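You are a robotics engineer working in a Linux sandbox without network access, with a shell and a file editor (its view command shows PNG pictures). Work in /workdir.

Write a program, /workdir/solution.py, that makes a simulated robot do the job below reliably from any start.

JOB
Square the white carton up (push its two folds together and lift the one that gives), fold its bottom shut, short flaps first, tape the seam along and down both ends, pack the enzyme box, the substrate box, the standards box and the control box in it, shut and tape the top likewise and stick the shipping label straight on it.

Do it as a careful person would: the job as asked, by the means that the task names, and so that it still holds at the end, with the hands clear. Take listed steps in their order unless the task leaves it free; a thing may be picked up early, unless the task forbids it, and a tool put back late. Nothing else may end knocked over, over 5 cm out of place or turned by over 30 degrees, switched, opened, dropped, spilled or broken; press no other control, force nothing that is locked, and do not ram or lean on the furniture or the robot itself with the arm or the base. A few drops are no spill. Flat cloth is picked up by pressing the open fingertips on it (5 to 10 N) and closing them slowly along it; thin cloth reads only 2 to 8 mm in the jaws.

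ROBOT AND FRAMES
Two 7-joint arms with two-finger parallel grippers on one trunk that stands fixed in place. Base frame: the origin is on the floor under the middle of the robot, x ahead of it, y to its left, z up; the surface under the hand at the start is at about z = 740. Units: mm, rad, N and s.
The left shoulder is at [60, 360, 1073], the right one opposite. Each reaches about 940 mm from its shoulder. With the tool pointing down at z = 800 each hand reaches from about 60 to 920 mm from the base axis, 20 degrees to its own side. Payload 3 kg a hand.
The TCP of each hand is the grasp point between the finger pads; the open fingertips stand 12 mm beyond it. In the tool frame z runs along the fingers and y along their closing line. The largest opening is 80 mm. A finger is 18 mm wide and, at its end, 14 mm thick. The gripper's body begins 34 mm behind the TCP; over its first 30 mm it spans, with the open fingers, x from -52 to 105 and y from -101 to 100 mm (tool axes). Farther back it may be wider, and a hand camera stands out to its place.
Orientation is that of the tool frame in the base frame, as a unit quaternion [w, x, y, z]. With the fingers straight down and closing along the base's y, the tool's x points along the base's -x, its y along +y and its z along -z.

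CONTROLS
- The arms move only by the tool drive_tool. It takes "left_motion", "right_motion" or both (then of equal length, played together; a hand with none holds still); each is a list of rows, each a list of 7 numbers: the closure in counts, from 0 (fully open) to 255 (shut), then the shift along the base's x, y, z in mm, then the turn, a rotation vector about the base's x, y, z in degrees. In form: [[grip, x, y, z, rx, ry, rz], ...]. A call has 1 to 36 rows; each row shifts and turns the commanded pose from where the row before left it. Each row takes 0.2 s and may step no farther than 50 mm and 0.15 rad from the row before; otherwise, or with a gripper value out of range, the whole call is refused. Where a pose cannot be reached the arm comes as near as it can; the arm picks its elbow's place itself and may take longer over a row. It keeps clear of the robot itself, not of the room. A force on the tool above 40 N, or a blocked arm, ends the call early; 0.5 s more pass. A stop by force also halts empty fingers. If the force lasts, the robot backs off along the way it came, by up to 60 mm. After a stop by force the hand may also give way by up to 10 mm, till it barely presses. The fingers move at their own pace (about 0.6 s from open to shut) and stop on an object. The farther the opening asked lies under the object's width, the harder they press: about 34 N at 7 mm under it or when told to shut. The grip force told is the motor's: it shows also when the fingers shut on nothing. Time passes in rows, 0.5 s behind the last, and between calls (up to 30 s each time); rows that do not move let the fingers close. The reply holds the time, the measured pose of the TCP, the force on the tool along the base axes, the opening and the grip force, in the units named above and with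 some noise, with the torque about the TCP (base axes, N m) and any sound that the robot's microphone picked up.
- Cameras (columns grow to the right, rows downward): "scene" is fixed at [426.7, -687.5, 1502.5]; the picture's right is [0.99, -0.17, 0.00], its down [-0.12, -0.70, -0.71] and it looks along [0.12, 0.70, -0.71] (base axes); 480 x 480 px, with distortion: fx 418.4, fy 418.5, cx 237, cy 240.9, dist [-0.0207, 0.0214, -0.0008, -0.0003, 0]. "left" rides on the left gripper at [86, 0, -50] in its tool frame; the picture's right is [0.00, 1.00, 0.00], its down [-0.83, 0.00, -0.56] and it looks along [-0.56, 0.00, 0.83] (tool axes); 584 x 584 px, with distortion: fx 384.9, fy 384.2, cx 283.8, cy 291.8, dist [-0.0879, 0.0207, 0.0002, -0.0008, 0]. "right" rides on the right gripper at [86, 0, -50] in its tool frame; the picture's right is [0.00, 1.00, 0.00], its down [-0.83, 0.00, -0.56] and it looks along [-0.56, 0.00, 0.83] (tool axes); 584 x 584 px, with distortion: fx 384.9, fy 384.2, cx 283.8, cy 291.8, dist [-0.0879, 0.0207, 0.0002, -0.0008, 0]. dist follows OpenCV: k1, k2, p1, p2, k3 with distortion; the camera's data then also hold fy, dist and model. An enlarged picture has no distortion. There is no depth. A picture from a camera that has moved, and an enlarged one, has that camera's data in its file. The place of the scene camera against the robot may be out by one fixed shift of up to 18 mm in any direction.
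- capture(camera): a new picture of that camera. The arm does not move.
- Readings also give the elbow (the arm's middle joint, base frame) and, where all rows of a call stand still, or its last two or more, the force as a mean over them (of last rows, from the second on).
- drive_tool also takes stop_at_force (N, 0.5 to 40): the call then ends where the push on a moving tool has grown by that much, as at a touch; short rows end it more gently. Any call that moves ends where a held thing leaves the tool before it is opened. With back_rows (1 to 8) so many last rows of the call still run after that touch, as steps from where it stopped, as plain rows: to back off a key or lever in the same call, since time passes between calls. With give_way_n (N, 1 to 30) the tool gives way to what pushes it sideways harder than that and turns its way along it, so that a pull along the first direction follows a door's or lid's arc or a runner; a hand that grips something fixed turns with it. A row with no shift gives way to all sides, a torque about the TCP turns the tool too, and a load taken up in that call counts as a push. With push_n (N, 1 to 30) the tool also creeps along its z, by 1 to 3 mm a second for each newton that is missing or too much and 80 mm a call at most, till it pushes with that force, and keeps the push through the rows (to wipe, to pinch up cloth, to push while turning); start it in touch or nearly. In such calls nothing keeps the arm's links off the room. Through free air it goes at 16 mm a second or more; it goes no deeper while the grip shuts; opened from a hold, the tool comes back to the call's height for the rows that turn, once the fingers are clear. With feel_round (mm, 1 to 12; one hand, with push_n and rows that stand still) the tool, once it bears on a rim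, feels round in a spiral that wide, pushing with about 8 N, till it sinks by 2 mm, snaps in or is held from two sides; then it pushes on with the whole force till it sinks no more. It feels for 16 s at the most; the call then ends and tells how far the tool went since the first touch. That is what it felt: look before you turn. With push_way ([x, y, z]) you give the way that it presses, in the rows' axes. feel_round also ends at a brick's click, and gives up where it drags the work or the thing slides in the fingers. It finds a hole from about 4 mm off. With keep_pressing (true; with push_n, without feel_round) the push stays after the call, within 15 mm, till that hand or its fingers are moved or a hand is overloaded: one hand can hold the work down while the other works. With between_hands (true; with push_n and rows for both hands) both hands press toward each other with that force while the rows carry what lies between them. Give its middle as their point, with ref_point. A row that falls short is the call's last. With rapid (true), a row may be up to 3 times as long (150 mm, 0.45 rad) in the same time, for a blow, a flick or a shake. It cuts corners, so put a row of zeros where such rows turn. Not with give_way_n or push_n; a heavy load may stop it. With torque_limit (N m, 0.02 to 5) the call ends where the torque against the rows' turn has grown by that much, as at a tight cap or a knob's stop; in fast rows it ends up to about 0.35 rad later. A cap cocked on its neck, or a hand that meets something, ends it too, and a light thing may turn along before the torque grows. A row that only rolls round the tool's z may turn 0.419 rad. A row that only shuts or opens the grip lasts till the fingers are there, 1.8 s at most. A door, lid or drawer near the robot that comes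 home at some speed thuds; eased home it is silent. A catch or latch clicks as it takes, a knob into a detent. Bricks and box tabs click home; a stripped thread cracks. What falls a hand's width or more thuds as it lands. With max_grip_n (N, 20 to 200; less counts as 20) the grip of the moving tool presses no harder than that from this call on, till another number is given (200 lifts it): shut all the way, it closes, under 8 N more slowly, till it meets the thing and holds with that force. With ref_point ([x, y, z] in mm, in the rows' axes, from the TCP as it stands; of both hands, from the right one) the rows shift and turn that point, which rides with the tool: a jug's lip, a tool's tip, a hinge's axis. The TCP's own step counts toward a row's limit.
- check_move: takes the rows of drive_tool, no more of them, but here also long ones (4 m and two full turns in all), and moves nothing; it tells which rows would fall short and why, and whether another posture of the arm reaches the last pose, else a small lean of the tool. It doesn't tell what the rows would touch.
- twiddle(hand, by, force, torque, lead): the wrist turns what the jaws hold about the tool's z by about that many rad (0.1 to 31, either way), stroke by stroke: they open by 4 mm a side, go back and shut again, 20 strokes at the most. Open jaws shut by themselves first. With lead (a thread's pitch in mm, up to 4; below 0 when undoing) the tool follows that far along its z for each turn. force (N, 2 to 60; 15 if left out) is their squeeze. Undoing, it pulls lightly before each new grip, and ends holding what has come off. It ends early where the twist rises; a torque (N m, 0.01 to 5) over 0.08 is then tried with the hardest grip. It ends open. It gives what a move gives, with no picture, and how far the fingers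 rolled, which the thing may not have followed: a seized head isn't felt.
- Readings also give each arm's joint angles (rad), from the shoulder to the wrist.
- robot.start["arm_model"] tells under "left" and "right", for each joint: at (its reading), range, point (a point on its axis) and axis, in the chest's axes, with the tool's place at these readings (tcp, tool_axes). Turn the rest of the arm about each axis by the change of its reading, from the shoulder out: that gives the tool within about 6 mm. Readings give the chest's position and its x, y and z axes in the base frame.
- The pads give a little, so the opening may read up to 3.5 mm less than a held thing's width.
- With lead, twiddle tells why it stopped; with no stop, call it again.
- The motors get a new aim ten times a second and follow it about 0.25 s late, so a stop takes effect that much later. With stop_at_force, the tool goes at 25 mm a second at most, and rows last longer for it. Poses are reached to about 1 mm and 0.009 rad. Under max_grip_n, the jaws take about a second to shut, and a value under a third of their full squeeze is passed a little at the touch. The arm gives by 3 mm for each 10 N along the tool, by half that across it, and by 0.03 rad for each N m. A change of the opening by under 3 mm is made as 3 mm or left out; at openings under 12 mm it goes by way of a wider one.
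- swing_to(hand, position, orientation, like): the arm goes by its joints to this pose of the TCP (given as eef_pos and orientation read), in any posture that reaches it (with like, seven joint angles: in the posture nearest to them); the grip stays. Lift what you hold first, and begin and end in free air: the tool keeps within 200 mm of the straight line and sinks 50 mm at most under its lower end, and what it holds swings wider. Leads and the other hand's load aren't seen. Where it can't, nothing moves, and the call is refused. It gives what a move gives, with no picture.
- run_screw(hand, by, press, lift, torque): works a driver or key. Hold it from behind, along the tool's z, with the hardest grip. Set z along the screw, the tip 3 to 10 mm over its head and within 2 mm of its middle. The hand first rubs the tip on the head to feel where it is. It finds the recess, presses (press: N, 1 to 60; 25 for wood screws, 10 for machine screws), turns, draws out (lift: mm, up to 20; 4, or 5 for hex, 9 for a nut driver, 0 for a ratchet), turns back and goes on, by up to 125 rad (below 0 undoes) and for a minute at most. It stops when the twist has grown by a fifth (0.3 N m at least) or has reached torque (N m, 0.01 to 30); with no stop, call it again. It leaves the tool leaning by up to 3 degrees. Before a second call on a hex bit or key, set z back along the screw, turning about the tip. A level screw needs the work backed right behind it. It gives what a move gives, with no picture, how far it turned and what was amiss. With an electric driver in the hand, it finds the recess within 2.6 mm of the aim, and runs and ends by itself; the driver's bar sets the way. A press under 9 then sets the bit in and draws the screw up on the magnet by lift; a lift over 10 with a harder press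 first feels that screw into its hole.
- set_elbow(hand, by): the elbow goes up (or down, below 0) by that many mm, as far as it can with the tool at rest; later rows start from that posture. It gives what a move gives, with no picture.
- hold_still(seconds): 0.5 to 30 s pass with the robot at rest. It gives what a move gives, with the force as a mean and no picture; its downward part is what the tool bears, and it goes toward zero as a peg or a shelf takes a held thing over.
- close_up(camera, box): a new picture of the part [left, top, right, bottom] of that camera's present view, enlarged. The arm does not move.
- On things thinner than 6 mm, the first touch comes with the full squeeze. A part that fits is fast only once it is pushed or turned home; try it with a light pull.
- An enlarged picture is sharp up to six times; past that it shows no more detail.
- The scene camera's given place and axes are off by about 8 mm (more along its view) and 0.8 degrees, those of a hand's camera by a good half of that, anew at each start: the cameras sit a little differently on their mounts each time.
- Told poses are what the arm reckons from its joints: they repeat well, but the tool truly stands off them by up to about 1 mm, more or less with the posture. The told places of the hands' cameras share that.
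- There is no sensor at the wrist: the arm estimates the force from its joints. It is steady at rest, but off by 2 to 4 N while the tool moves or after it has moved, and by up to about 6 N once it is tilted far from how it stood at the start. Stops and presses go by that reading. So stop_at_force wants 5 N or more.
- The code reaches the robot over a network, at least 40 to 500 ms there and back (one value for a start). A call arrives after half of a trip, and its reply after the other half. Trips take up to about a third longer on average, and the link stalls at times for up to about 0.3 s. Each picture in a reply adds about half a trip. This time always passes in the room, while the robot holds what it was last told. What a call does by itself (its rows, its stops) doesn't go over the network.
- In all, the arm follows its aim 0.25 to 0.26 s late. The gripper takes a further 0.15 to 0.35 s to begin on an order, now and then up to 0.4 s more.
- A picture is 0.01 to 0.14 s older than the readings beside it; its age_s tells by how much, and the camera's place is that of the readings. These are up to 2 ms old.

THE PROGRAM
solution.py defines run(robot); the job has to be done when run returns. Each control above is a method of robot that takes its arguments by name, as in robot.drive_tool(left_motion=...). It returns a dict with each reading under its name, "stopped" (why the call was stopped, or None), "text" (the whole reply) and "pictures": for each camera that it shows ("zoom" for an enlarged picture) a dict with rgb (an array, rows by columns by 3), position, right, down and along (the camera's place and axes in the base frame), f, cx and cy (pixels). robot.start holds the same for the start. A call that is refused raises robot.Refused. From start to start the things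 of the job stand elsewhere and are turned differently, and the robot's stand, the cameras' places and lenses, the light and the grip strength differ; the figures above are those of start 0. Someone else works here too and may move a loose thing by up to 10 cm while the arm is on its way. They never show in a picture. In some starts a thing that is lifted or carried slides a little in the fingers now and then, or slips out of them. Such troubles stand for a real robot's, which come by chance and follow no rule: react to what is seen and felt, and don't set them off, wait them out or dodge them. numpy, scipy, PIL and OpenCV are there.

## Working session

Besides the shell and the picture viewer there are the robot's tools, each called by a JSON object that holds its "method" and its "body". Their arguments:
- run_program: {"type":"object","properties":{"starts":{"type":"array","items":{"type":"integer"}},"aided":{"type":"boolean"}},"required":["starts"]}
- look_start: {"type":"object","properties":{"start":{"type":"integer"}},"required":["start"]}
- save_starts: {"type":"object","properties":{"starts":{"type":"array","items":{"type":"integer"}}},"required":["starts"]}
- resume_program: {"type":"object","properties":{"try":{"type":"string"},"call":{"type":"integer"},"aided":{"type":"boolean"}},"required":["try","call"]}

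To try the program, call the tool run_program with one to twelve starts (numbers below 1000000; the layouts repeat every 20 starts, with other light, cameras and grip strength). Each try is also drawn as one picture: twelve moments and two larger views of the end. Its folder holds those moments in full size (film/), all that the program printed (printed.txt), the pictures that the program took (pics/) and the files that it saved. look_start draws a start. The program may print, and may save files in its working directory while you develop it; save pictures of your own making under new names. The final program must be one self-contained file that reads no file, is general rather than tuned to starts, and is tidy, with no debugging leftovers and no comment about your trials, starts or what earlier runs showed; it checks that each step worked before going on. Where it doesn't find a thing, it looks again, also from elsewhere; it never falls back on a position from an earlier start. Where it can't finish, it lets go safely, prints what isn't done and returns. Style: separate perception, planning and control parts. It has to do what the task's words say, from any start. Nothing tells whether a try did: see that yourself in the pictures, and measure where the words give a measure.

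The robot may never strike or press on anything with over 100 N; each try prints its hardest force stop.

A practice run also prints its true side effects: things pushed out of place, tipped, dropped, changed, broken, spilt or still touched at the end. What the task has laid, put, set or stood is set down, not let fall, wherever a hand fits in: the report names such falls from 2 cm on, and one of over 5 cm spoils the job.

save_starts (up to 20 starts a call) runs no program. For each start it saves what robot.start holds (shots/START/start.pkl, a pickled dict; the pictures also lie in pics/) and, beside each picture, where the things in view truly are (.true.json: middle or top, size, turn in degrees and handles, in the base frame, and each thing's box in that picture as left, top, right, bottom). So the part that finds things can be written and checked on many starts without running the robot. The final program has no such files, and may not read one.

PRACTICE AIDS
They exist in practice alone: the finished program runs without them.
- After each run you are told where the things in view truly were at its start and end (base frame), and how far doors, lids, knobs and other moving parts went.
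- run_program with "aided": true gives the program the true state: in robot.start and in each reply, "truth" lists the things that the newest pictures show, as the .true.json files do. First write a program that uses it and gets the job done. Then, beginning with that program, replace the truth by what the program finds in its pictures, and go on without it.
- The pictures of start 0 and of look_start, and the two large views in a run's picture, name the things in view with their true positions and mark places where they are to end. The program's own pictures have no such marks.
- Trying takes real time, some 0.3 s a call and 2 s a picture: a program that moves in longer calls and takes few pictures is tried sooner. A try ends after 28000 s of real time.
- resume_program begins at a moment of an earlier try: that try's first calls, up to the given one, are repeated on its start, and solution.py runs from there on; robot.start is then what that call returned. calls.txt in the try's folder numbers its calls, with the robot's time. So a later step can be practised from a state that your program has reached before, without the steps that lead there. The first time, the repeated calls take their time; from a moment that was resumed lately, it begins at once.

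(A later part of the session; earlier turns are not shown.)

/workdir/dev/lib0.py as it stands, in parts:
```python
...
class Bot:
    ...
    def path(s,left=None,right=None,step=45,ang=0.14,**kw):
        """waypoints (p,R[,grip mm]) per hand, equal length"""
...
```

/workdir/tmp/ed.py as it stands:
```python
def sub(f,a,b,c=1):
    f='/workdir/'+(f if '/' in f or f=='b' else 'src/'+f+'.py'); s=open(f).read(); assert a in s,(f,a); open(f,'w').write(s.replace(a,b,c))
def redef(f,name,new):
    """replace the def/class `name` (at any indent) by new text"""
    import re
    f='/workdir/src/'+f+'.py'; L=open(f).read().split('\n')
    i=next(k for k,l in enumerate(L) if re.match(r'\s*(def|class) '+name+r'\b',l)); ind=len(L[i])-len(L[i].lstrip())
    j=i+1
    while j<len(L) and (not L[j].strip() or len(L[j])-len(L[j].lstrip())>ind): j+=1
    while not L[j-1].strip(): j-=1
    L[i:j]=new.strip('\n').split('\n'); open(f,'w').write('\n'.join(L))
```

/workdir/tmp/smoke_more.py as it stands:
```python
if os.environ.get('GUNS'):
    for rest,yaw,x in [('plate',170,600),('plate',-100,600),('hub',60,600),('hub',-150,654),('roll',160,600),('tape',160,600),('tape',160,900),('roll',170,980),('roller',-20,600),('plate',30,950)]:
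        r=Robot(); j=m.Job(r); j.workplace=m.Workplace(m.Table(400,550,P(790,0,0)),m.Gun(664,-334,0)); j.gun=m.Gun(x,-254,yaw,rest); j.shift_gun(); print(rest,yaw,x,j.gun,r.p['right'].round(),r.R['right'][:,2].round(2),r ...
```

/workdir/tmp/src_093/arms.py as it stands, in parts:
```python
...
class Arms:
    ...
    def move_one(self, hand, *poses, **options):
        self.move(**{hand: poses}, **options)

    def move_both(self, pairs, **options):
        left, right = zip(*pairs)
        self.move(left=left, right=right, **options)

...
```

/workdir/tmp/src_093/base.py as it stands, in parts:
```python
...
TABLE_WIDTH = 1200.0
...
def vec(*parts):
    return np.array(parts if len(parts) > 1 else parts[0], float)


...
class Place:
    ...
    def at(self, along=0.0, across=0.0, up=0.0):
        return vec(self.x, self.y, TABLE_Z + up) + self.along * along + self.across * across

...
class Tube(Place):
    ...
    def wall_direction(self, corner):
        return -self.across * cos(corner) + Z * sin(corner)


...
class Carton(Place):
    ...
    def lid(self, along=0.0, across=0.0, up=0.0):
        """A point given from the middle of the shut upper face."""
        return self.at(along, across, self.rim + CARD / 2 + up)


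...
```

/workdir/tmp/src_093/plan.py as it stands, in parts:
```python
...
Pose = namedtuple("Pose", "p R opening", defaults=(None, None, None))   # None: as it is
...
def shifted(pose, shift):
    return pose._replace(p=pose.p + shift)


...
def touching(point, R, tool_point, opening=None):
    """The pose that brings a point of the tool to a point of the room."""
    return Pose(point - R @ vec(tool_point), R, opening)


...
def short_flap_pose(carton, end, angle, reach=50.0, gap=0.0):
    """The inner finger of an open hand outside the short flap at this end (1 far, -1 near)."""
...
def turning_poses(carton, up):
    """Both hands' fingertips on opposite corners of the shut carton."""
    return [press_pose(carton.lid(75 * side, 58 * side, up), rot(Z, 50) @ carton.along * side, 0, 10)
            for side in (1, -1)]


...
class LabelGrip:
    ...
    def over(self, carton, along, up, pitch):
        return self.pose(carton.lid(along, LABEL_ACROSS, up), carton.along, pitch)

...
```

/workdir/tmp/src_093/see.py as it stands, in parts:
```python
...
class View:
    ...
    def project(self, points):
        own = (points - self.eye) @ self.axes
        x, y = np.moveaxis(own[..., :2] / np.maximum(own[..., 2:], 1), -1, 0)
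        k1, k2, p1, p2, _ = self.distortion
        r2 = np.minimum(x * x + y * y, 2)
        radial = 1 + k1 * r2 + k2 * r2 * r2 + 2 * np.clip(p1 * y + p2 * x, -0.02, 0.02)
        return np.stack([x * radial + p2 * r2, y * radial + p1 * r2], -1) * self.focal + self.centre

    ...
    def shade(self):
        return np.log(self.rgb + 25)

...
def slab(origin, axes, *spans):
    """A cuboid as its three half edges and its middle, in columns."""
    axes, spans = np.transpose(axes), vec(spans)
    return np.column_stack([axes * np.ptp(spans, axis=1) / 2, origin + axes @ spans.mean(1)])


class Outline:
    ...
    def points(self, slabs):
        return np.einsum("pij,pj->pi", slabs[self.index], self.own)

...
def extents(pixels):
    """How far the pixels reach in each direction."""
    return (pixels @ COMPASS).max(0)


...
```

```bash
cd /workdir; awk 'length>120{print FILENAME":"FNR": "$0}' src/base.py src/see.py src/plan.py src/arms.py src/job.py; grep -n "STAT" src/see.py | cut -c1-160
```

```text
src/base.py:231:         return (abs(points[..., :2] - (self.front + 250, self.left - TABLE_WIDTH / 2)) < (258, TABLE_WIDTH / 2 + 25)).all(-1)
src/see.py:86:         slopes = [cv2.Sobel(cv2.GaussianBlur(self.shade.mean(2), (0, 0), 1.0), -1, *order) for order in ((1, 0), (0, 1))]
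src/see.py:413:         return slab(box.at(up=floor), (box.along, box.across, Z), *((-1, 1), (-1, 1), (0, 2)) * vec([box.size]).T / 2)[None]
src/see.py:417:         outside = [np.maximum(extents(pixels) - extents(view.project(corners)), 0).mean() for _, _, view, pixels in group]
src/plan.py:305:     point = tube.at(0, np.interp(corner, (2, 45, 88), (119, 122, 126)) + gap, 8) + tube.wall_direction(corner) * 38 * risen
src/job.py:309:                     short_flap_pose(carton, -1, min(angle + lag * np.interp(angle, (0, 90), (1, 0)), near_angle), *numbers))
src/job.py:707:         arms.move_both([turning_poses(place, -4) for place in way] + [turning_poses(way[-1], up) for up in (-4, 20)], step=8)
src/job.py:718:         arms.move_one("right", shifted(start, 25 * Z - 8 * label.along), shifted(start, -8 * label.along), start, step=10)
src/job.py:747:         arms.move_one("right", *(grip.over(carton, *numbers) for numbers in ((-22, 84, 30), (-28, 76, 35), (-34, 63, 42))),
src/job.py:783:             arms.move_one("right", Pose(vec(*arms.aim["right"].p[:2], self.carton.lid(up=290)[2])), step=15, exact=False)
167:    STAT['match'] = best[0]
302:        STAT['support'] = edge_support(views, slabs_of(thing)); STAT['last'] = thing
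380:        STAT['support'] = edge_support(views, label_slabs(label), 6)
425:    STAT['box'] = [round(max([merit(b) for b in fine if b.size[2]==h]+[0]), 2) for h in (height, width, length)]
490:        STAT['box'] = {g.rest: round(gun_agreement(views, g), 2) for g in guns}
504:    STAT['support'] = score.max()
529:STAT={}
```

```bash
cd /workdir; sed -n 80,90p src/see.py; sed -n 408,430p src/see.py; sed -n 300,310p src/plan.py; sed -n 185,367p src/job.py
```

```text
    def shade(self):
        return np.log(self.rgb + 25)

    @cached_property
    def edge_distances(self):
        """For each direction, how far each pixel is from an edge that runs that way."""
        slopes = [cv2.Sobel(cv2.GaussianBlur(self.shade.mean(2), (0, 0), 1.0), -1, *order) for order in ((1, 0), (0, 1))]
        edges = cv2.Canny(*((1000 * slope).astype(np.int16) for slope in slopes), 70, 160, L2gradient=True) > 0
        across = np.degrees(np.arctan2(slopes[1], slopes[0]))
        others = [~(edges & (abs(wrap(across - 180 * i / DIRECTIONS, 180)) < 16)) for i in range(DIRECTIONS)]
        return np.stack([cv2.distanceTransform(other.astype(np.uint8), cv2.DIST_L2, 3) for other in others], -1)
    group = max(groups, key=lambda members: sum(np.sqrt(p[0]) for p in members))
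    middle = np.average([p[1] for p in group], 0, [p[0] for p in group])
    views = list(dict.fromkeys(p[2] for p in sorted(group, key=lambda p: -len(p[3]))))[:3]

    def slabs_of(box):
        return slab(box.at(up=floor), (box.along, box.across, Z), *((-1, 1), (-1, 1), (0, 2)) * vec([box.size]).T / 2)[None]

    def merit(box):
        corners = box.to_base((CORNERS + Z) * box.size / 2 + floor * Z)
        outside = [np.maximum(extents(pixels) - extents(view.project(corners)), 0).mean() for _, _, view, pixels in group]
        return (edge_support(views, slabs_of(box)) + 0.08 * (box.size == BOX_SIZES[name])
                - min(0.1 * np.average(outside, weights=[p[0] for p in group]), 0.3))

    length, width, height = BOX_SIZES[name]
    rough = [search_place(views, slabs_of, Box(*middle[:2], yaw, size), 33, 5, 3) for yaw in range(0, 180, 15)
             for size in ((length, width, height), (length, height, width), (height, width, length))]
    fine = [fit_edges(views, slabs_of, box, PLACE) for box in sorted(rough, key=merit)[-8:]]
    STAT['box'] = [round(max([merit(b) for b in fine if b.size[2]==h]+[0]), 2) for h in (height, width, length)]
    return first_supported(views, slabs_of, [max(fine, key=merit)], 0.5, f"{name} box")


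def gun_parts(rest):
    """Two parts that show from above, each as its outer points and its colour."""


def fold_stop_pose(tube, corner, gap=0.0):
    """The left fingertips against the fold that stays on the table."""
    risen = np.clip((corner - 30) / 50, 0, 1)
    point = tube.at(0, np.interp(corner, (2, 45, 88), (119, 122, 126)) + gap, 8) + tube.wall_direction(corner) * 38 * risen
    return touching(point, leaning(tube.across, 39 * risen), (-9, 0, 6), 50)


def fold_lift_pose(tube, corner, gap=0.0):
    """The right hand with the edge of one pad in the crease of the fold that gives; a flat pad
    def drag_flat(self, tube, goal):
        arms = self.arms
        left, right = dragging_poses(tube, 110)
        arms.reach(left=left, right=right)
        arms.move_both([dragging_poses(tube, 20)], step=25)
        arms.move_both([dragging_poses(tube, 8)], step=3)
        self.note("drag")
        off_gun = replace(tube, y=max(tube.y + 15, goal.y))
        arms.move_both([dragging_poses(off_gun.towards(goal, share), 8) for share in np.linspace(0, 1, 16)], step=12)
        arms.move_both([dragging_poses(goal, 8), dragging_poses(goal, 40)], step=15)

    def place_flat(self):
        goal = self.workplace.lying
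        for _ in range(3):
            if self.locate_tube().near(goal, 12, 4):
                return
            self.drag_flat(self.tube, goal)
            self.tube = Tube(goal.x, goal.y, goal.yaw)
        raise Trouble("the flat carton doesn't lie where there is room")

    def square_up(self):
        """Pushes the folds together. The left hand does most of the way, to spare the right one's reach."""
        arms, start = self.arms, self.tube
        first = min(start.corner, 80)
        tube = self.tube = start.towards(self.workplace.squared)

        def at_folds(corner, gap=0.0):
            now = start.towards(tube, (cos(first) - cos(corner)) / (cos(first) - cos(88)))
            return fold_stop_pose(now, corner, gap), fold_lift_pose(now, corner, gap)

        left, right = at_folds(first, 14)
        arms.reach(left=shifted(left, 180 * Z), right=shifted(right, 110 * Z))
        arms.move_both([(shifted(left, 8 * Z), shifted(right, 8 * Z))], step=15)
        arms.move_both([(left, right)], step=2)
        self.note("down")
        arms.move_both([at_folds(first)], step=2)
        arms.move_both([at_folds(corner) for corner in (8, 14, 20, 30, 45, 60, 70, 80, 88) if corner > first],
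                       step=6, turn=3)
        arms.move_one("right", upper_wall_pose(tube, 88, -2), step=2)
        self.note("press")
        arms.shift("left", 16 * tube.across - 4 * Z, step=1.5)
        arms.move_one("left", Pose(arms.aim["left"].p + 20 * tube.across + 50 * Z),
                      Pose(tube.at(0, 300, 280), leaning(tube.across, 0)), step=20)
        # The creases spring back, so they are bent as far past square and held there.
        over = [upper_wall_pose(tube, corner, -3) for corner in np.linspace(88, 134, 20)]
        arms.move_one("right", *over)
        arms.wait(20)
        self.note("over")
        arms.move_one("right", *over[::-1])
        arms.shift("right", 20 * Z, step=5)
        if abs(self.locate_tube(corner=90).corner - 90) > 14:
            raise Trouble("the carton doesn't stand square")

    def stand_bottom_up(self):
        arms, tube, goal = self.arms, self.tube, self.workplace.standing
        path = standing_up_path(tube, goal)
        arms.rest(*HANDS)
        ahead = opened(shifted(path[0], -50 * tube.along), 40)
        arms.move_one("right", Pose(ahead.p + 130 * Z), exact=False)
        arms.travel(right=shifted(ahead, 130 * Z))
        self.note("ahead")
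        arms.keep_posture("right", shifted(ahead, 170 * Z), POINTING_AHEAD, 1.3)
        arms.reach(right=shifted(ahead, 70 * Z))
        arms.move_one("right", ahead, path[0], Pose(), step=15)
        with self.pinching_flap("right"):
            self.note("pinch")
            arms.move_one("right", *path)
            self.note("stood")
        self.locate_carton(Carton(goal.x, goal.y, goal.yaw, RIM_BOTTOM_UP))

    @contextmanager
    def pinching_flap(self, hand):
        self.arms.set_opening(hand, 0)
        try:
            if not 1.5 < self.arms.width(hand) < 8:
                raise Trouble("the flap isn't in the fingers")
            yield
        finally:
            self.arms.set_opening(hand, 40)

    # ---- folding ----

    def spread_long_flaps(self):
        arms, carton = self.arms, self.carton

        def both(*numbers):
            return [spreading_pose(carton, side, *numbers) for side in (1, -1)]

        left, right = both(0, 140, -60)
        arms.reach(left=left, right=right)
        arms.move_both([both(0, 118, 18), both(0, 68, 18)], step=15)
        arms.move_both([both(angle) for angle in (*range(0, -86, -5), -85, -85, -85, -85)])
        self.note("spread")
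        arms.move_both([both(angle) for angle in range(-80, -29, -10)] + [both(-30, 160)])
        carton = self.locate_carton(left=-46, right=-46)
        if max(carton.left, carton.right) > -30:
            raise Trouble("the long flaps don't stay spread")

    def open_near_flap(self):
        """Bends it out of the packing arm's way, while the other hand holds the far flap."""
        arms, carton = self.arms, self.carton
        pinch = Pose(carton.at(HALF_LENGTH, 15, carton.rim + 68), leaning(carton.across, 8), 40)
        above = shifted(pinch, 50 * Z), near_flap_opening_pose(carton, 0, 115, 8)
        aside = shifted(above[0], 170 * carton.across), shifted(above[1], -170 * carton.across)
        arms.move_both([aside], exact=False)
        arms.reach(left=above[0], right=above[1])
        arms.move_both([(pinch, near_flap_opening_pose(carton, 0, 68, 8))], step=12)
        angles = (*range(0, -76, -5), *[-75] * 5, -60, -45, -30)
        with self.pinching_flap("left"):
            arms.move_one("right", *(near_flap_opening_pose(carton, angle) for angle in angles))
            self.note("near flap")
        arms.move_both([above, aside], exact=False)
        if self.locate_carton(near_flap=-40).near_flap > -25:
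            raise Trouble("the near flap doesn't stay open")

    def fold_short_flaps(self, near_angle):
        """Bends them far in and holds them there, so that they spring back only to about level."""
        arms, carton = self.arms, self.carton
        lag = min(carton.near_flap, 0)
        if self.retrying and min(carton.near_flap - 0.5 * near_angle, carton.far_flap - 78) > 0:
            return

        def both(angle, *numbers):
            return (short_flap_pose(carton, 1, angle, *numbers),
                    short_flap_pose(carton, -1, min(angle + lag * np.interp(angle, (0, 90), (1, 0)), near_angle), *numbers))

        left, right = both(0, 110, 10)
        arms.reach_side_by_side(left=left, right=right)
        self.note("ready")
        arms.move_both([both(0, 50, 10), both(0, 50, 2)], step=12)
        arms.move_both([both(angle) for angle in range(5, 156, 5)])
        arms.wait(6)
        self.note("short")
        arms.move_both([both(angle) for angle in range(150, 84, -10)])
        left, right = (shifted(pose, 120 * Z + 40 * end * carton.along) for pose, end in zip(both(90), (1, -1)))
        arms.move_both([(left, right), (shifted(left, 200 * carton.across), shifted(right, -200 * carton.across))],
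                       exact=False)
        carton = self.locate_carton(near_flap=0.6 * near_angle, far_flap=90)
        if min(carton.near_flap, carton.far_flap) < 55:
            raise Trouble("the short flaps don't stay folded")

    def approach_long_flaps(self, along, **sides):
        carton = self.carton
        outside = {hand: long_flap_pose(carton, side, along, -48, 35) for hand, side in sides.items()}
        self.arms.reach(**{hand: shifted(pose, 120 * Z + 15 * sides[hand] * carton.across)
                           for hand, pose in outside.items()})
        self.arms.move(step=15, **{hand: [shifted(pose, 12 * sides[hand] * carton.across),
                                          long_flap_pose(carton, sides[hand], along, -48, 8)]
                                   for hand, pose in outside.items()})

    def turn_long_flaps(self, along, angles, **sides):
        self.arms.move(**{hand: [long_flap_pose(self.carton, side, along, angle) for angle in angles]
                          for hand, side in sides.items()})

    def fold_long_flaps(self):
        arms, carton = self.arms, self.carton
        shutting, along = range(-45, 91, 3), 0
        if carton.rim == RIM_BOTTOM_UP:
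            self.approach_long_flaps(along, left=1, right=-1)
            self.turn_long_flaps(along, shutting, left=1, right=-1)
        else:
            # The near flap stands up too far to be passed, so it is held down for the first.
            along = -62
            holding = Pose(carton.lid(-90, -40, PAD - CARD), leaning(-carton.across, 0), 50)
            arms.reach(right=shifted(holding, 110 * Z))
            arms.move_one("right", shifted(holding, 25 * Z), shifted(holding, 4 * Z), step=15)
            arms.move_one("right", shifted(holding, -7 * Z), step=2)
            self.note("rim")
            self.approach_long_flaps(along, left=1)
            self.turn_long_flaps(along, shutting, left=1)
            arms.shift("right", 15 * Z, step=5)
            arms.move_one("right", shifted(holding, 120 * Z), shifted(holding, 120 * Z - 150 * carton.across))
            self.approach_long_flaps(along, right=-1)
            self.turn_long_flaps(along, shutting, right=-1)
        arms.wait(6)
        self.note("long")
        self.turn_long_flaps(along, range(90, 30, -5), left=1, right=-1)
        arms.move_both([[Pose(arms.aim[hand].p + 70 * Z + 150 * side * carton.across)
                         for hand, side in zip(HANDS, (1, -1))]], exact=False)
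        carton = self.locate_carton(left=53, right=53)
        if min(carton.left, carton.right) < 35:
            raise Trouble("the long flaps don't stay folded")
```

```bash
cd /workdir; python3 - <<'E'
import sys; sys.path.insert(0,'tmp')
from ed import *
sub('base','''        return (abs(points[..., :2] - (self.front + 250, self.left - TABLE_WIDTH / 2)) < (258, TABLE_WIDTH / 2 + 25)).all(-1)''',
'''        middle = self.front + 250, self.left - TABLE_WIDTH / 2
        return (abs(points[..., :2] - middle) < (258, TABLE_WIDTH / 2 + 25)).all(-1)''')
sub('see','''        slopes = [cv2.Sobel(cv2.GaussianBlur(self.shade.mean(2), (0, 0), 1.0), -1, *order) for order in ((1, 0), (0, 1))]''',
'''        smooth = cv2.GaussianBlur(self.shade.mean(2), (0, 0), 1.0)
        slopes = [cv2.Sobel(smooth, -1, *order) for order in ((1, 0), (0, 1))]''')
sub('see','''        return slab(box.at(up=floor), (box.along, box.across, Z), *((-1, 1), (-1, 1), (0, 2)) * vec([box.size]).T / 2)[None]''',
'''        spans = ((-1, 1), (-1, 1), (0, 2)) * vec([box.size]).T / 2
        return slab(box.at(up=floor), (box.along, box.across, Z), *spans)[None]''')
sub('see','''        outside = [np.maximum(extents(pixels) - extents(view.project(corners)), 0).mean() for _, _, view, pixels in group]''',
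'''        outside = [np.maximum(extents(pixels) - extents(view.project(corners)), 0).mean()
                   for _, _, view, pixels in group]''')
sub('plan','''    point = tube.at(0, np.interp(corner, (2, 45, 88), (119, 122, 126)) + gap, 8) + tube.wall_direction(corner) * 38 * risen
    return touching(point, leaning''','''    fold = tube.at(0, np.interp(corner, (2, 45, 88), (119, 122, 126)) + gap, 8)
    return touching(fold + tube.wall_direction(corner) * 38 * risen, leaning''')
sub('job','''            return (short_flap_pose(carton, 1, angle, *numbers),
                    short_flap_pose(carton, -1, min(angle + lag * np.interp(angle, (0, 90), (1, 0)), near_angle), *numbers))''',
'''            near = min(angle + lag * np.interp(angle, (0, 90), (1, 0)), near_angle)
            return short_flap_pose(carton, 1, angle, *numbers), short_flap_pose(carton, -1, near, *numbers)''')
sub('job','''        arms.move_both([turning_poses(place, -4) for place in way] + [turning_poses(way[-1], up) for up in (-4, 20)], step=8)''',
'''        arms.move_both([turning_poses(place, -4) for place in way]
                       + [turning_poses(way[-1], up) for up in (-4, 20)], step=8)''')
sub('job','''        arms.move_one("right", shifted(start, 25 * Z - 8 * label.along), shifted(start, -8 * label.along), start, step=10)''',
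'''        before = shifted(start, -8 * label.along)
        arms.move_one("right", shifted(before, 25 * Z), before, start, step=10)''')
sub('job','''        arms.move_one("right", *(grip.over(carton, *numbers) for numbers in ((-22, 84, 30), (-28, 76, 35), (-34, 63, 42))),
                      step=3, turn=2)''','''        draping = (-22, 84, 30), (-28, 76, 35), (-34, 63, 42)
        arms.move_one("right", *(grip.over(carton, *numbers) for numbers in draping), step=3, turn=2)''')
sub('job','''            arms.move_one("right", Pose(vec(*arms.aim["right"].p[:2], self.carton.lid(up=290)[2])), step=15, exact=False)''',
'''            high = vec(*arms.aim["right"].p[:2], self.carton.lid(up=290)[2])
            arms.move_one("right", Pose(high), step=15, exact=False)''')
E
./b && python3 tmp/smoke.py | tail -2; ./b final; python3 tmp/lint.py; cp -r src tmp/src_094
```

```text
smoke ok 557
unused def __init__
unused def __init__
unused def __init__
unused def __init__
undefined set()
long lines []
```

{"method": "run_program", "body": {"starts": [109,110,111,112,113,114,115,116,117,118,119,120]}}

```text
start 109: the program ran to its end; ended at 1631 s after 663 calls; force stops 0; side effects: none; picture: runs/094_start109/film.png
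truly, at the start (base frame, mm): white carton middle [646.0, 157.0, 742.0], turned -67.0 degrees; enzyme box middle [451.0, 365.0, 758.0], turned -97.0 degrees; white carton inside top [605.0, 140.0, 828.0], turned -67.0 degrees; substrate box middle [609.0, 388.0, 759.0], turned -102.0 degrees; standards box middle [735.0, 458.0, 757.0], turned 29.0 degrees; control box middle [833.0, 395.0, 756.0], turned 38.0 degrees; shipping label middle [749.0, -435.0, 815.0], turned -99.0 degrees; white carton back bottom flap middle [626.0, -36.0, 752.0], turned to 0.0 degrees (shut 90.0, open 0.0); white carton right bottom flap middle [643.0, -67.0, 745.0], turned to -0.0 degrees (shut 90.0, open 0.0); white carton front bottom flap middle [560.0, 121.0, 742.0], turned to 0.0 degrees (shut 90.0, open 0.0); white carton left bottom flap middle [550.0, 155.0, 749.0], turned to 0.0 degrees (shut 90.0, open 0.0); white carton back wall middle [712.0, 1.0, 752.0], turned to 178.0 degrees (shut 90.0, open 0.0); blue tape gun middle [655.0, -243.0, 769.0], turned 6.0 degrees; white carton right wall middle [726.0, -32.0, 745.0], turned to 2.0 degrees (shut 90.0, open 0.0); white carton left wall middle [633.0, 190.0, 749.0], turned to 2.0 degrees (shut 90.0, open 0.0); white carton back top flap middle [799.0, 37.0, 752.0], turned to 0.0 degrees (shut 90.0, open 0.0)
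truly, at the end (base frame, mm): white carton middle [537.0, 152.0, 792.0], turned 0.0 degrees; shipping label middle [541.0, 109.0, 845.0], turned -90.0 degrees; white carton front top flap middle [537.0, 109.0, 843.0], turned to 90.2 degrees (shut 90.0, open 0.0); blue tape gun middle [655.0, -244.0, 769.0], turned 6.0 degrees; label feeder middle [775.0, -439.0, 777.0], turned -99.0 degrees; white carton left top flap middle [461.0, 67.0, 839.0], turned to 89.9 degrees (shut 90.0, open 0.0)
truly, parts that move: white carton back bottom flap turns from 90 (shut) to 0 (open) degrees: 0 at the start, -85.9 to 90.3 on the way, 90 at the end; white carton right bottom flap turns from 90 (shut) to 0 (open) degrees: -0 at the start, -0 to 151.4 on the way, 89.7 at the end; white carton front bottom flap turns from 90 (shut) to 0 (open) degrees: 0 at the start, -86.1 to 90.3 on the way, 90 at the end; white carton left bottom flap turns from 90 (shut) to 0 (open) degrees: 0 at the start, 0 to 151.6 on the way, 89.7 at the end; white carton back wall turns from 90 (shut) to 0 (open) degrees: 178 at the start, 45 to 178 on the way, 92.2 at the end; white carton right wall turns from 90 (shut) to 0 (open) degrees: 2 at the start, 2 to 135 on the way, 87.8 at the end; white carton left wall turns from 90 (shut) to 0 (open) degrees: 2 at the start, 2 to 135 on the way, 87.8 at the end; white carton back top flap turns from 90 (shut) to 0 (open) degrees: 0 at the start, -85.9 to 90.3 on the way, 90 at the end
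Trouble: the arm stopped: stopped in row 4 (left hand): the held thing left the tool; the commanded pose is now the measured one.
Trouble: the arm stopped: stopped in row 17 (right hand): the held thing left the tool; the commanded pose is now the measured one.
The job is done.

start 110: the program ran to its end; ended at 1678 s after 668 calls; force stops 1, the hardest at 40 N; side effects: none; picture: runs/094_start110/film.png
truly, at the start (base frame, mm): white carton middle [598.0, 99.0, 742.0], turned -123.0 degrees; enzyme box middle [416.0, 235.0, 758.0], turned -26.0 degrees; white carton inside top [561.0, 123.0, 828.0], turned -123.0 degrees; substrate box middle [618.0, 332.0, 759.0], turned 88.0 degrees; standards box middle [431.0, 455.0, 757.0], turned 113.0 degrees; control box middle [763.0, 226.0, 756.0], turned -139.0 degrees; white carton back wall middle [505.0, -43.0, 752.0], turned to 178.0 degrees (shut 90.0, open 0.0); white carton back bottom flap middle [427.0, 8.0, 752.0], turned to 0.0 degrees (shut 90.0, open 0.0); white carton back top flap middle [583.0, -95.0, 752.0], turned to 0.0 degrees (shut 90.0, open 0.0); white carton front bottom flap middle [520.0, 150.0, 742.0], turned to 0.0 degrees (shut 90.0, open 0.0); white carton front top flap middle [677.0, 47.0, 742.0], turned to 0.0 degrees (shut 90.0, open 0.0); blue tape gun middle [606.0, -280.0, 769.0], turned -8.0 degrees; white carton left wall middle [618.0, 128.0, 749.0], turned to 2.0 degrees (shut 90.0, open 0.0); white carton left bottom flap middle [542.0, 177.0, 749.0], turned to 0.0 degrees (shut 90.0, open 0.0); white carton left top flap middle [693.0, 79.0, 749.0], turned to 0.0 degrees (shut 90.0, open 0.0)
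truly, at the end (base frame, mm): white carton middle [520.0, 148.0, 792.0], turned 0.0 degrees; shipping label middle [525.0, 104.0, 845.0], turned -89.0 degrees; label feeder middle [685.0, -445.0, 777.0], turned -92.0 degrees; blue tape gun middle [607.0, -288.0, 769.0], turned -9.0 degrees; white carton front top flap middle [520.0, 105.0, 843.0], turned to 90.2 degrees (shut 90.0, open 0.0); white carton left top flap middle [443.0, 62.0, 839.0], turned to 89.9 degrees (shut 90.0, open 0.0)
truly, parts that move: white carton back wall turns from 90 (shut) to 0 (open) degrees: 178 at the start, 45 to 178 on the way, 91.3 at the end; white carton back bottom flap turns from 90 (shut) to 0 (open) degrees: 0 at the start, -86.6 to 90.3 on the way, 90 at the end; white carton back top flap turns from 90 (shut) to 0 (open) degrees: 0 at the start, -86.6 to 90.3 on the way, 89.9 at the end; white carton front bottom flap turns from 90 (shut) to 0 (open) degrees: 0 at the start, -85.6 to 90.4 on the way, 90 at the end; white carton front top flap turns from 90 (shut) to 0 (open) degrees: 0 at the start, -86.8 to 90.3 on the way, 90.2 at the end; white carton left wall turns from 90 (shut) to 0 (open) degrees: 2 at the start, 2 to 135 on the way, 88.7 at the end; white carton left bottom flap turns from 90 (shut) to 0 (open) degrees: 0 at the start, 0 to 153.2 on the way, 89.7 at the end; white carton left top flap turns from 90 (shut) to 0 (open) degrees: 0 at the start, -36.3 to 121.6 on the way, 89.9 at the end
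Trouble: the arm stopped: stopped in row 9 (left hand): the held thing left the tool; the commanded pose is now the measured one.
Trouble: the roller doesn't meet the carton.
Trouble: the arm stopped: stopped in row 3 (right hand): the force on the tool passed its limit at 40 N (the readings are from after the stop); the commanded pose is now the measured one.
Trouble: the arm stopped: stopped in row 4 (left hand): the arm was blocked; the commanded pose is now the measured one.
Trouble: the arm stopped: stopped in row 13 (right hand): the held thing left the tool; the commanded pose is now the measured one.
The job is done.

start 111: the program ran to its end; ended at 1529 s after 601 calls; force stops 0; side effects: none; picture: runs/094_start111/film.png
truly, at the start (base frame, mm): white carton middle [497.0, 91.0, 742.0], turned -73.0 degrees; enzyme box middle [717.0, 404.0, 758.0], turned -110.0 degrees; white carton inside top [454.0, 77.0, 828.0], turned -73.0 degrees; substrate box middle [519.0, 287.0, 759.0], turned -109.0 degrees; standards box middle [783.0, 32.0, 757.0], turned 63.0 degrees; control box middle [619.0, 346.0, 756.0], turned -110.0 degrees; shipping label middle [518.0, -415.0, 815.0], turned -84.0 degrees; white carton back wall middle [547.0, -72.0, 752.0], turned to 178.0 degrees (shut 90.0, open 0.0); white carton back bottom flap middle [458.0, -99.0, 752.0], turned to 0.0 degrees (shut 90.0, open 0.0); white carton right bottom flap middle [472.0, -132.0, 745.0], turned to -0.0 degrees (shut 90.0, open 0.0); white carton back top flap middle [637.0, -44.0, 752.0], turned to 0.0 degrees (shut 90.0, open 0.0); white carton right top flap middle [644.0, -79.0, 745.0], turned to -0.0 degrees (shut 90.0, open 0.0); blue tape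 gun middle [554.0, -256.0, 769.0], turned -1.0 degrees; white carton front bottom flap middle [407.0, 63.0, 742.0], turned to 0.0 degrees (shut 90.0, open 0.0); white carton left wall middle [487.0, 124.0, 749.0], turned to 2.0 degrees (shut 90.0, open 0.0); white carton left top flap middle [573.0, 151.0, 749.0], turned to 0.0 degrees (shut 90.0, open 0.0)
truly, at the end (base frame, mm): white carton middle [436.0, 76.0, 792.0], turned 78.0 degrees; shipping label middle [479.0, 76.0, 845.0], turned -12.0 degrees; label feeder middle [544.0, -412.0, 777.0], turned -84.0 degrees; blue tape gun middle [553.0, -259.0, 769.0], turned -2.0 degrees; white carton right top flap middle [539.0, 137.0, 839.0], turned to 90.5 degrees (shut 90.0, open 0.0); white carton right wall middle [547.0, 179.0, 792.0], turned to 87.7 degrees (shut 90.0, open 0.0); white carton front top flap middle [478.0, 66.0, 843.0], turned to 90.3 degrees (shut 90.0, open 0.0)
truly, parts that move: white carton back wall turns from 90 (shut) to 0 (open) degrees: 178 at the start, 45 to 178 on the way, 92.3 at the end; white carton back bottom flap turns from 90 (shut) to 0 (open) degrees: 0 at the start, -86 to 90.3 on the way, 90 at the end; white carton right bottom flap turns from 90 (shut) to 0 (open) degrees: -0 at the start, -0 to 150.6 on the way, 89.7 at the end; white carton back top flap turns from 90 (shut) to 0 (open) degrees: 0 at the start, -86 to 90.3 on the way, 90.1 at the end; white carton right top flap turns from 90 (shut) to 0 (open) degrees: -0 at the start, -0.3 to 150.8 on the way, 90.5 at the end; white carton front bottom flap turns from 90 (shut) to 0 (open) degrees: 0 at the start, -86.4 to 90.3 on the way, 90 at the end; white carton left wall turns from 90 (shut) to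 0 (open) degrees: 2 at the start, 2 to 135 on the way, 87.7 at the end; white carton left top flap turns from 90 (shut) to 0 (open) degrees: 0 at the start, -36.3 to 121.6 on the way, 90 at the end
Trouble: the control box isn't in the fingers.
The job is done.

start 112: the program ran to its end; ended at 1676 s after 731 calls; force stops 0; side effects: none; picture: runs/094_start112/film.png
truly, at the start (base frame, mm): white carton middle [581.0, 90.0, 742.0], turned -93.0 degrees; enzyme box middle [472.0, 345.0, 758.0], turned 0.0 degrees; white carton inside top [537.0, 92.0, 828.0], turned -93.0 degrees; substrate box middle [620.0, 319.0, 759.0], turned 176.0 degrees; standards box middle [734.0, 297.0, 757.0], turned 45.0 degrees; control box middle [543.0, 499.0, 756.0], turned -172.0 degrees; shipping label middle [581.0, -517.0, 815.0], turned -72.0 degrees; white carton back wall middle [572.0, -80.0, 752.0], turned to 178.0 degrees (shut 90.0, open 0.0); white carton back bottom flap middle [478.0, -75.0, 752.0], turned to 0.0 degrees (shut 90.0, open 0.0); white carton back top flap middle [666.0, -85.0, 752.0], turned to 0.0 degrees (shut 90.0, open 0.0); blue tape gun middle [664.0, -335.0, 769.0], turned 0.0 degrees; white carton front bottom flap middle [488.0, 95.0, 742.0], turned to 0.0 degrees (shut 90.0, open 0.0); white carton left bottom flap middle [494.0, 130.0, 749.0], turned to 0.0 degrees (shut 90.0, open 0.0); white carton left wall middle [583.0, 125.0, 749.0], turned to 2.0 degrees (shut 90.0, open 0.0); white carton front top flap middle [675.0, 84.0, 742.0], turned to 0.0 degrees (shut 90.0, open 0.0); white carton left top flap middle [673.0, 120.0, 749.0], turned to 0.0 degrees (shut 90.0, open 0.0)
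truly, at the end (base frame, mm): white carton middle [453.0, 79.0, 792.0], turned 78.0 degrees; shipping label middle [496.0, 76.0, 845.0], turned -13.0 degrees; label feeder middle [606.0, -509.0, 777.0], turned -72.0 degrees; white carton right top flap middle [555.0, 139.0, 839.0], turned to 90.1 degrees (shut 90.0, open 0.0); blue tape gun middle [667.0, -342.0, 769.0], turned -3.0 degrees; white carton right wall middle [563.0, 181.0, 792.0], turned to 89.4 degrees (shut 90.0, open 0.0); white carton front top flap middle [495.0, 70.0, 843.0], turned to 90.2 degrees (shut 90.0, open 0.0)
truly, parts that move: white carton back wall turns from 90 (shut) to 0 (open) degrees: 178 at the start, 45 to 178 on the way, 90.6 at the end; white carton back bottom flap turns from 90 (shut) to 0 (open) degrees: 0 at the start, -85.6 to 90.4 on the way, 90 at the end; white carton back top flap turns from 90 (shut) to 0 (open) degrees: 0 at the start, -86.1 to 90.3 on the way, 90.1 at the end; white carton front bottom flap turns from 90 (shut) to 0 (open) degrees: 0 at the start, -86.4 to 90.4 on the way, 90 at the end; white carton left bottom flap turns from 90 (shut) to 0 (open) degrees: 0 at the start, 0 to 153.7 on the way, 89.7 at the end; white carton left wall turns from 90 (shut) to 0 (open) degrees: 2 at the start, 2 to 135 on the way, 89.4 at the end; white carton front top flap turns from 90 (shut) to 0 (open) degrees: 0 at the start, -86.8 to 90.3 on the way, 90.2 at the end; white carton left top flap turns from 90 (shut) to 0 (open) degrees: 0 at the start, -35.8 to 119.6 on the way, 90 at the end
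Trouble: the tape gun doesn't lie in its place.
Trouble: the arm stopped: stopped in row 14 (left hand): the held thing left the tool; the commanded pose is now the measured one.
Trouble: the arm stopped: stopped in row 4 (left hand): the held thing left the tool; the commanded pose is now the measured one.
The job is done.

start 113: the program ran to its end; ended at 1366 s after 597 calls; force stops 0; side effects: none; picture: runs/094_start113/film.png
truly, at the start (base frame, mm): white carton middle [447.0, 215.0, 742.0], turned -95.0 degrees; enzyme box middle [634.0, 376.0, 758.0], turned -49.0 degrees; white carton inside top [403.0, 219.0, 828.0], turned -95.0 degrees; substrate box middle [379.0, 421.0, 759.0], turned -101.0 degrees; standards box middle [532.0, 445.0, 757.0], turned 119.0 degrees; control box middle [671.0, 238.0, 756.0], turned 163.0 degrees; shipping label middle [523.0, -329.0, 815.0], turned -88.0 degrees; white carton back wall middle [434.0, 46.0, 752.0], turned to 178.0 degrees (shut 90.0, open 0.0); white carton back bottom flap middle [340.0, 53.0, 752.0], turned to 0.0 degrees (shut 90.0, open 0.0); white carton right wall middle [431.0, 11.0, 745.0], turned to 2.0 degrees (shut 90.0, open 0.0); white carton right bottom flap middle [341.0, 18.0, 745.0], turned to -0.0 degrees (shut 90.0, open 0.0); white carton back top flap middle [527.0, 39.0, 752.0], turned to 0.0 degrees (shut 90.0, open 0.0); white carton left wall middle [450.0, 250.0, 749.0], turned to 2.0 degrees (shut 90.0, open 0.0); white carton right top flap middle [520.0, 4.0, 745.0], turned to -0.0 degrees (shut 90.0, open 0.0); white carton left bottom flap middle [360.0, 257.0, 749.0], turned to 0.0 degrees (shut 90.0, open 0.0); white carton left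 top flap middle [539.0, 243.0, 749.0], turned to 0.0 degrees (shut 90.0, open 0.0)
truly, at the end (base frame, mm): white carton middle [522.0, 155.0, 792.0], turned 0.0 degrees; shipping label middle [532.0, 111.0, 845.0], turned -90.0 degrees; label feeder middle [549.0, -329.0, 777.0], turned -88.0 degrees; white carton front top flap middle [522.0, 112.0, 843.0], turned to 90.3 degrees (shut 90.0, open 0.0); blue tape gun middle [569.0, -164.0, 769.0], turned -9.0 degrees; white carton left top flap middle [444.0, 69.0, 839.0], turned to 90.0 degrees (shut 90.0, open 0.0)
truly, parts that move: white carton back wall turns from 90 (shut) to 0 (open) degrees: 178 at the start, 45 to 178 on the way, 90.7 at the end; white carton back bottom flap turns from 90 (shut) to 0 (open) degrees: 0 at the start, -86.1 to 90.3 on the way, 90 at the end; white carton right wall turns from 90 (shut) to 0 (open) degrees: 2 at the start, 2 to 135 on the way, 89.3 at the end; white carton right bottom flap turns from 90 (shut) to 0 (open) degrees: -0 at the start, -0 to 151.7 on the way, 89.7 at the end; white carton back top flap turns from 90 (shut) to 0 (open) degrees: 0 at the start, -86.7 to 90.3 on the way, 90.1 at the end; white carton left wall turns from 90 (shut) to 0 (open) degrees: 2 at the start, 2 to 135 on the way, 89.3 at the end; white carton right top flap turns from 90 (shut) to 0 (open) degrees: -0 at the start, -0.1 to 149.9 on the way, 90 at the end; white carton left bottom flap turns from 90 (shut) to 0 (open) degrees: 0 at the start, 0 to 151 on the way, 89.7 at the end
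Trouble: the standards box isn't in the fingers.
Trouble: the arm stopped: stopped in row 6 (left hand): the held thing left the tool; the commanded pose is now the measured one.
The job is done.

start 114: the program ran to its end; ended at 1826 s after 727 calls; force stops 0; side effects: none; picture: runs/094_start114/film.png
truly, at the start (base frame, mm): white carton middle [550.0, 170.0, 742.0], turned -90.0 degrees; enzyme box middle [482.0, 365.0, 758.0], turned 105.0 degrees; white carton inside top [505.0, 170.0, 828.0], turned -90.0 degrees; substrate box middle [726.0, 345.0, 759.0], turned -146.0 degrees; standards box middle [548.0, 518.0, 757.0], turned -81.0 degrees; control box middle [696.0, 509.0, 756.0], turned 125.0 degrees; shipping label middle [575.0, -370.0, 815.0], turned -90.0 degrees; white carton back top flap middle [644.0, 0.0, 752.0], turned to 0.0 degrees (shut 90.0, open 0.0); white carton back wall middle [550.0, 0.0, 752.0], turned to 178.0 degrees (shut 90.0, open 0.0); white carton front top flap middle [644.0, 170.0, 742.0], turned to 0.0 degrees (shut 90.0, open 0.0); white carton left top flap middle [640.0, 205.0, 749.0], turned to 0.0 degrees (shut 90.0, open 0.0); white carton back bottom flap middle [456.0, 0.0, 752.0], turned to 0.0 degrees (shut 90.0, open 0.0); white carton left wall middle [550.0, 205.0, 749.0], turned to 2.0 degrees (shut 90.0, open 0.0); white carton left bottom flap middle [460.0, 205.0, 749.0], turned to 0.0 degrees (shut 90.0, open 0.0); blue tape gun middle [558.0, -215.0, 769.0], turned 0.0 degrees; leaflet middle [949.0, 50.0, 873.0], turned -90.0 degrees
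truly, at the end (base frame, mm): white carton middle [517.0, 153.0, 792.0], turned -1.0 degrees; shipping label middle [525.0, 108.0, 845.0], turned -91.0 degrees; label feeder middle [601.0, -370.0, 777.0], turned -90.0 degrees; blue tape gun middle [560.0, -221.0, 769.0], turned 0.0 degrees; white carton front top flap middle [516.0, 110.0, 843.0], turned to 90.3 degrees (shut 90.0, open 0.0); white carton left top flap middle [439.0, 69.0, 839.0], turned to 90.0 degrees (shut 90.0, open 0.0)
truly, parts that move: white carton back top flap turns from 90 (shut) to 0 (open) degrees: 0 at the start, -86.4 to 90.3 on the way, 90.1 at the end; white carton back wall turns from 90 (shut) to 0 (open) degrees: 178 at the start, 45 to 178 on the way, 92.2 at the end; white carton front top flap turns from 90 (shut) to 0 (open) degrees: 0 at the start, -87 to 90.3 on the way, 90.3 at the end; white carton left top flap turns from 90 (shut) to 0 (open) degrees: 0 at the start, -36.5 to 120.1 on the way, 90 at the end; white carton back bottom flap turns from 90 (shut) to 0 (open) degrees: 0 at the start, -86.8 to 90.3 on the way, 90 at the end; white carton left wall turns from 90 (shut) to 0 (open) degrees: 2 at the start, 2 to 135 on the way, 87.8 at the end; white carton left bottom flap turns from 90 (shut) to 0 (open) degrees: 0 at the start, 0 to 151.8 on the way, 89.7 at the end; white carton front bottom flap turns from 90 (shut) to 0 (open) degrees: 0 at the start, -86.8 to 90.3 on the way, 90 at the end
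Trouble: the arm stopped: stopped in row 13 (right hand): the held thing left the tool; the commanded pose is now the measured one.
Trouble: the roller doesn't come in line with the seam.
The job is done.

start 115: the program ran to its end; ended at 1371 s after 557 calls; force stops 0; side effects: none; picture: runs/094_start115/film.png
truly, at the start (base frame, mm): white carton middle [500.0, 70.0, 742.0], turned -90.0 degrees; enzyme box middle [364.0, 362.0, 758.0], turned -82.0 degrees; white carton inside top [455.0, 70.0, 828.0], turned -90.0 degrees; substrate box middle [729.0, 388.0, 759.0], turned -176.0 degrees; standards box middle [570.0, 240.0, 757.0], turned -164.0 degrees; control box middle [688.0, 179.0, 756.0], turned 35.0 degrees; shipping label middle [525.0, -470.0, 815.0], turned -90.0 degrees; white carton back wall middle [500.0, -100.0, 752.0], turned to 178.0 degrees (shut 90.0, open 0.0); white carton back bottom flap middle [406.0, -100.0, 752.0], turned to 0.0 degrees (shut 90.0, open 0.0); white carton back top flap middle [594.0, -100.0, 752.0], turned to 0.0 degrees (shut 90.0, open 0.0); white carton front bottom flap middle [406.0, 70.0, 742.0], turned to 0.0 degrees (shut 90.0, open 0.0); white carton left wall middle [500.0, 105.0, 749.0], turned to 2.0 degrees (shut 90.0, open 0.0); white carton left bottom flap middle [410.0, 105.0, 749.0], turned to 0.0 degrees (shut 90.0, open 0.0); white carton front top flap middle [594.0, 70.0, 742.0], turned to 0.0 degrees (shut 90.0, open 0.0); white carton left top flap middle [590.0, 105.0, 749.0], turned to 0.0 degrees (shut 90.0, open 0.0); blue tape gun middle [508.0, -315.0, 769.0], turned 0.0 degrees
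truly, at the end (base frame, mm): white carton middle [437.0, 76.0, 792.0], turned 77.0 degrees; shipping label middle [481.0, 74.0, 845.0], turned -13.0 degrees; label feeder middle [551.0, -470.0, 777.0], turned -90.0 degrees; blue tape gun middle [511.0, -317.0, 769.0], turned -1.0 degrees; white carton right top flap middle [541.0, 137.0, 839.0], turned to 90.4 degrees (shut 90.0, open 0.0); white carton right wall middle [549.0, 179.0, 792.0], turned to 87.7 degrees (shut 90.0, open 0.0); white carton front top flap middle [479.0, 67.0, 843.0], turned to 90.3 degrees (shut 90.0, open 0.0)
truly, parts that move: white carton back wall turns from 90 (shut) to 0 (open) degrees: 178 at the start, 45 to 178 on the way, 92.3 at the end; white carton back bottom flap turns from 90 (shut) to 0 (open) degrees: 0 at the start, -86.5 to 90.3 on the way, 90 at the end; white carton back top flap turns from 90 (shut) to 0 (open) degrees: 0 at the start, -86.6 to 90.3 on the way, 90.1 at the end; white carton front bottom flap turns from 90 (shut) to 0 (open) degrees: 0 at the start, -85.8 to 90.3 on the way, 90 at the end; white carton left wall turns from 90 (shut) to 0 (open) degrees: 2 at the start, 2 to 135 on the way, 87.7 at the end; white carton left bottom flap turns from 90 (shut) to 0 (open) degrees: 0 at the start, 0 to 151.8 on the way, 89.7 at the end; white carton front top flap turns from 90 (shut) to 0 (open) degrees: 0 at the start, -86.2 to 90.3 on the way, 90.3 at the end; white carton left top flap turns from 90 (shut) to 0 (open) degrees: 0 at the start, -36.4 to 122.9 on the way, 90 at the end
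The job is done.

start 116: the program ran to its end; ended at 1506 s after 689 calls; force stops 0; side effects: none; picture: runs/094_start116/film.png
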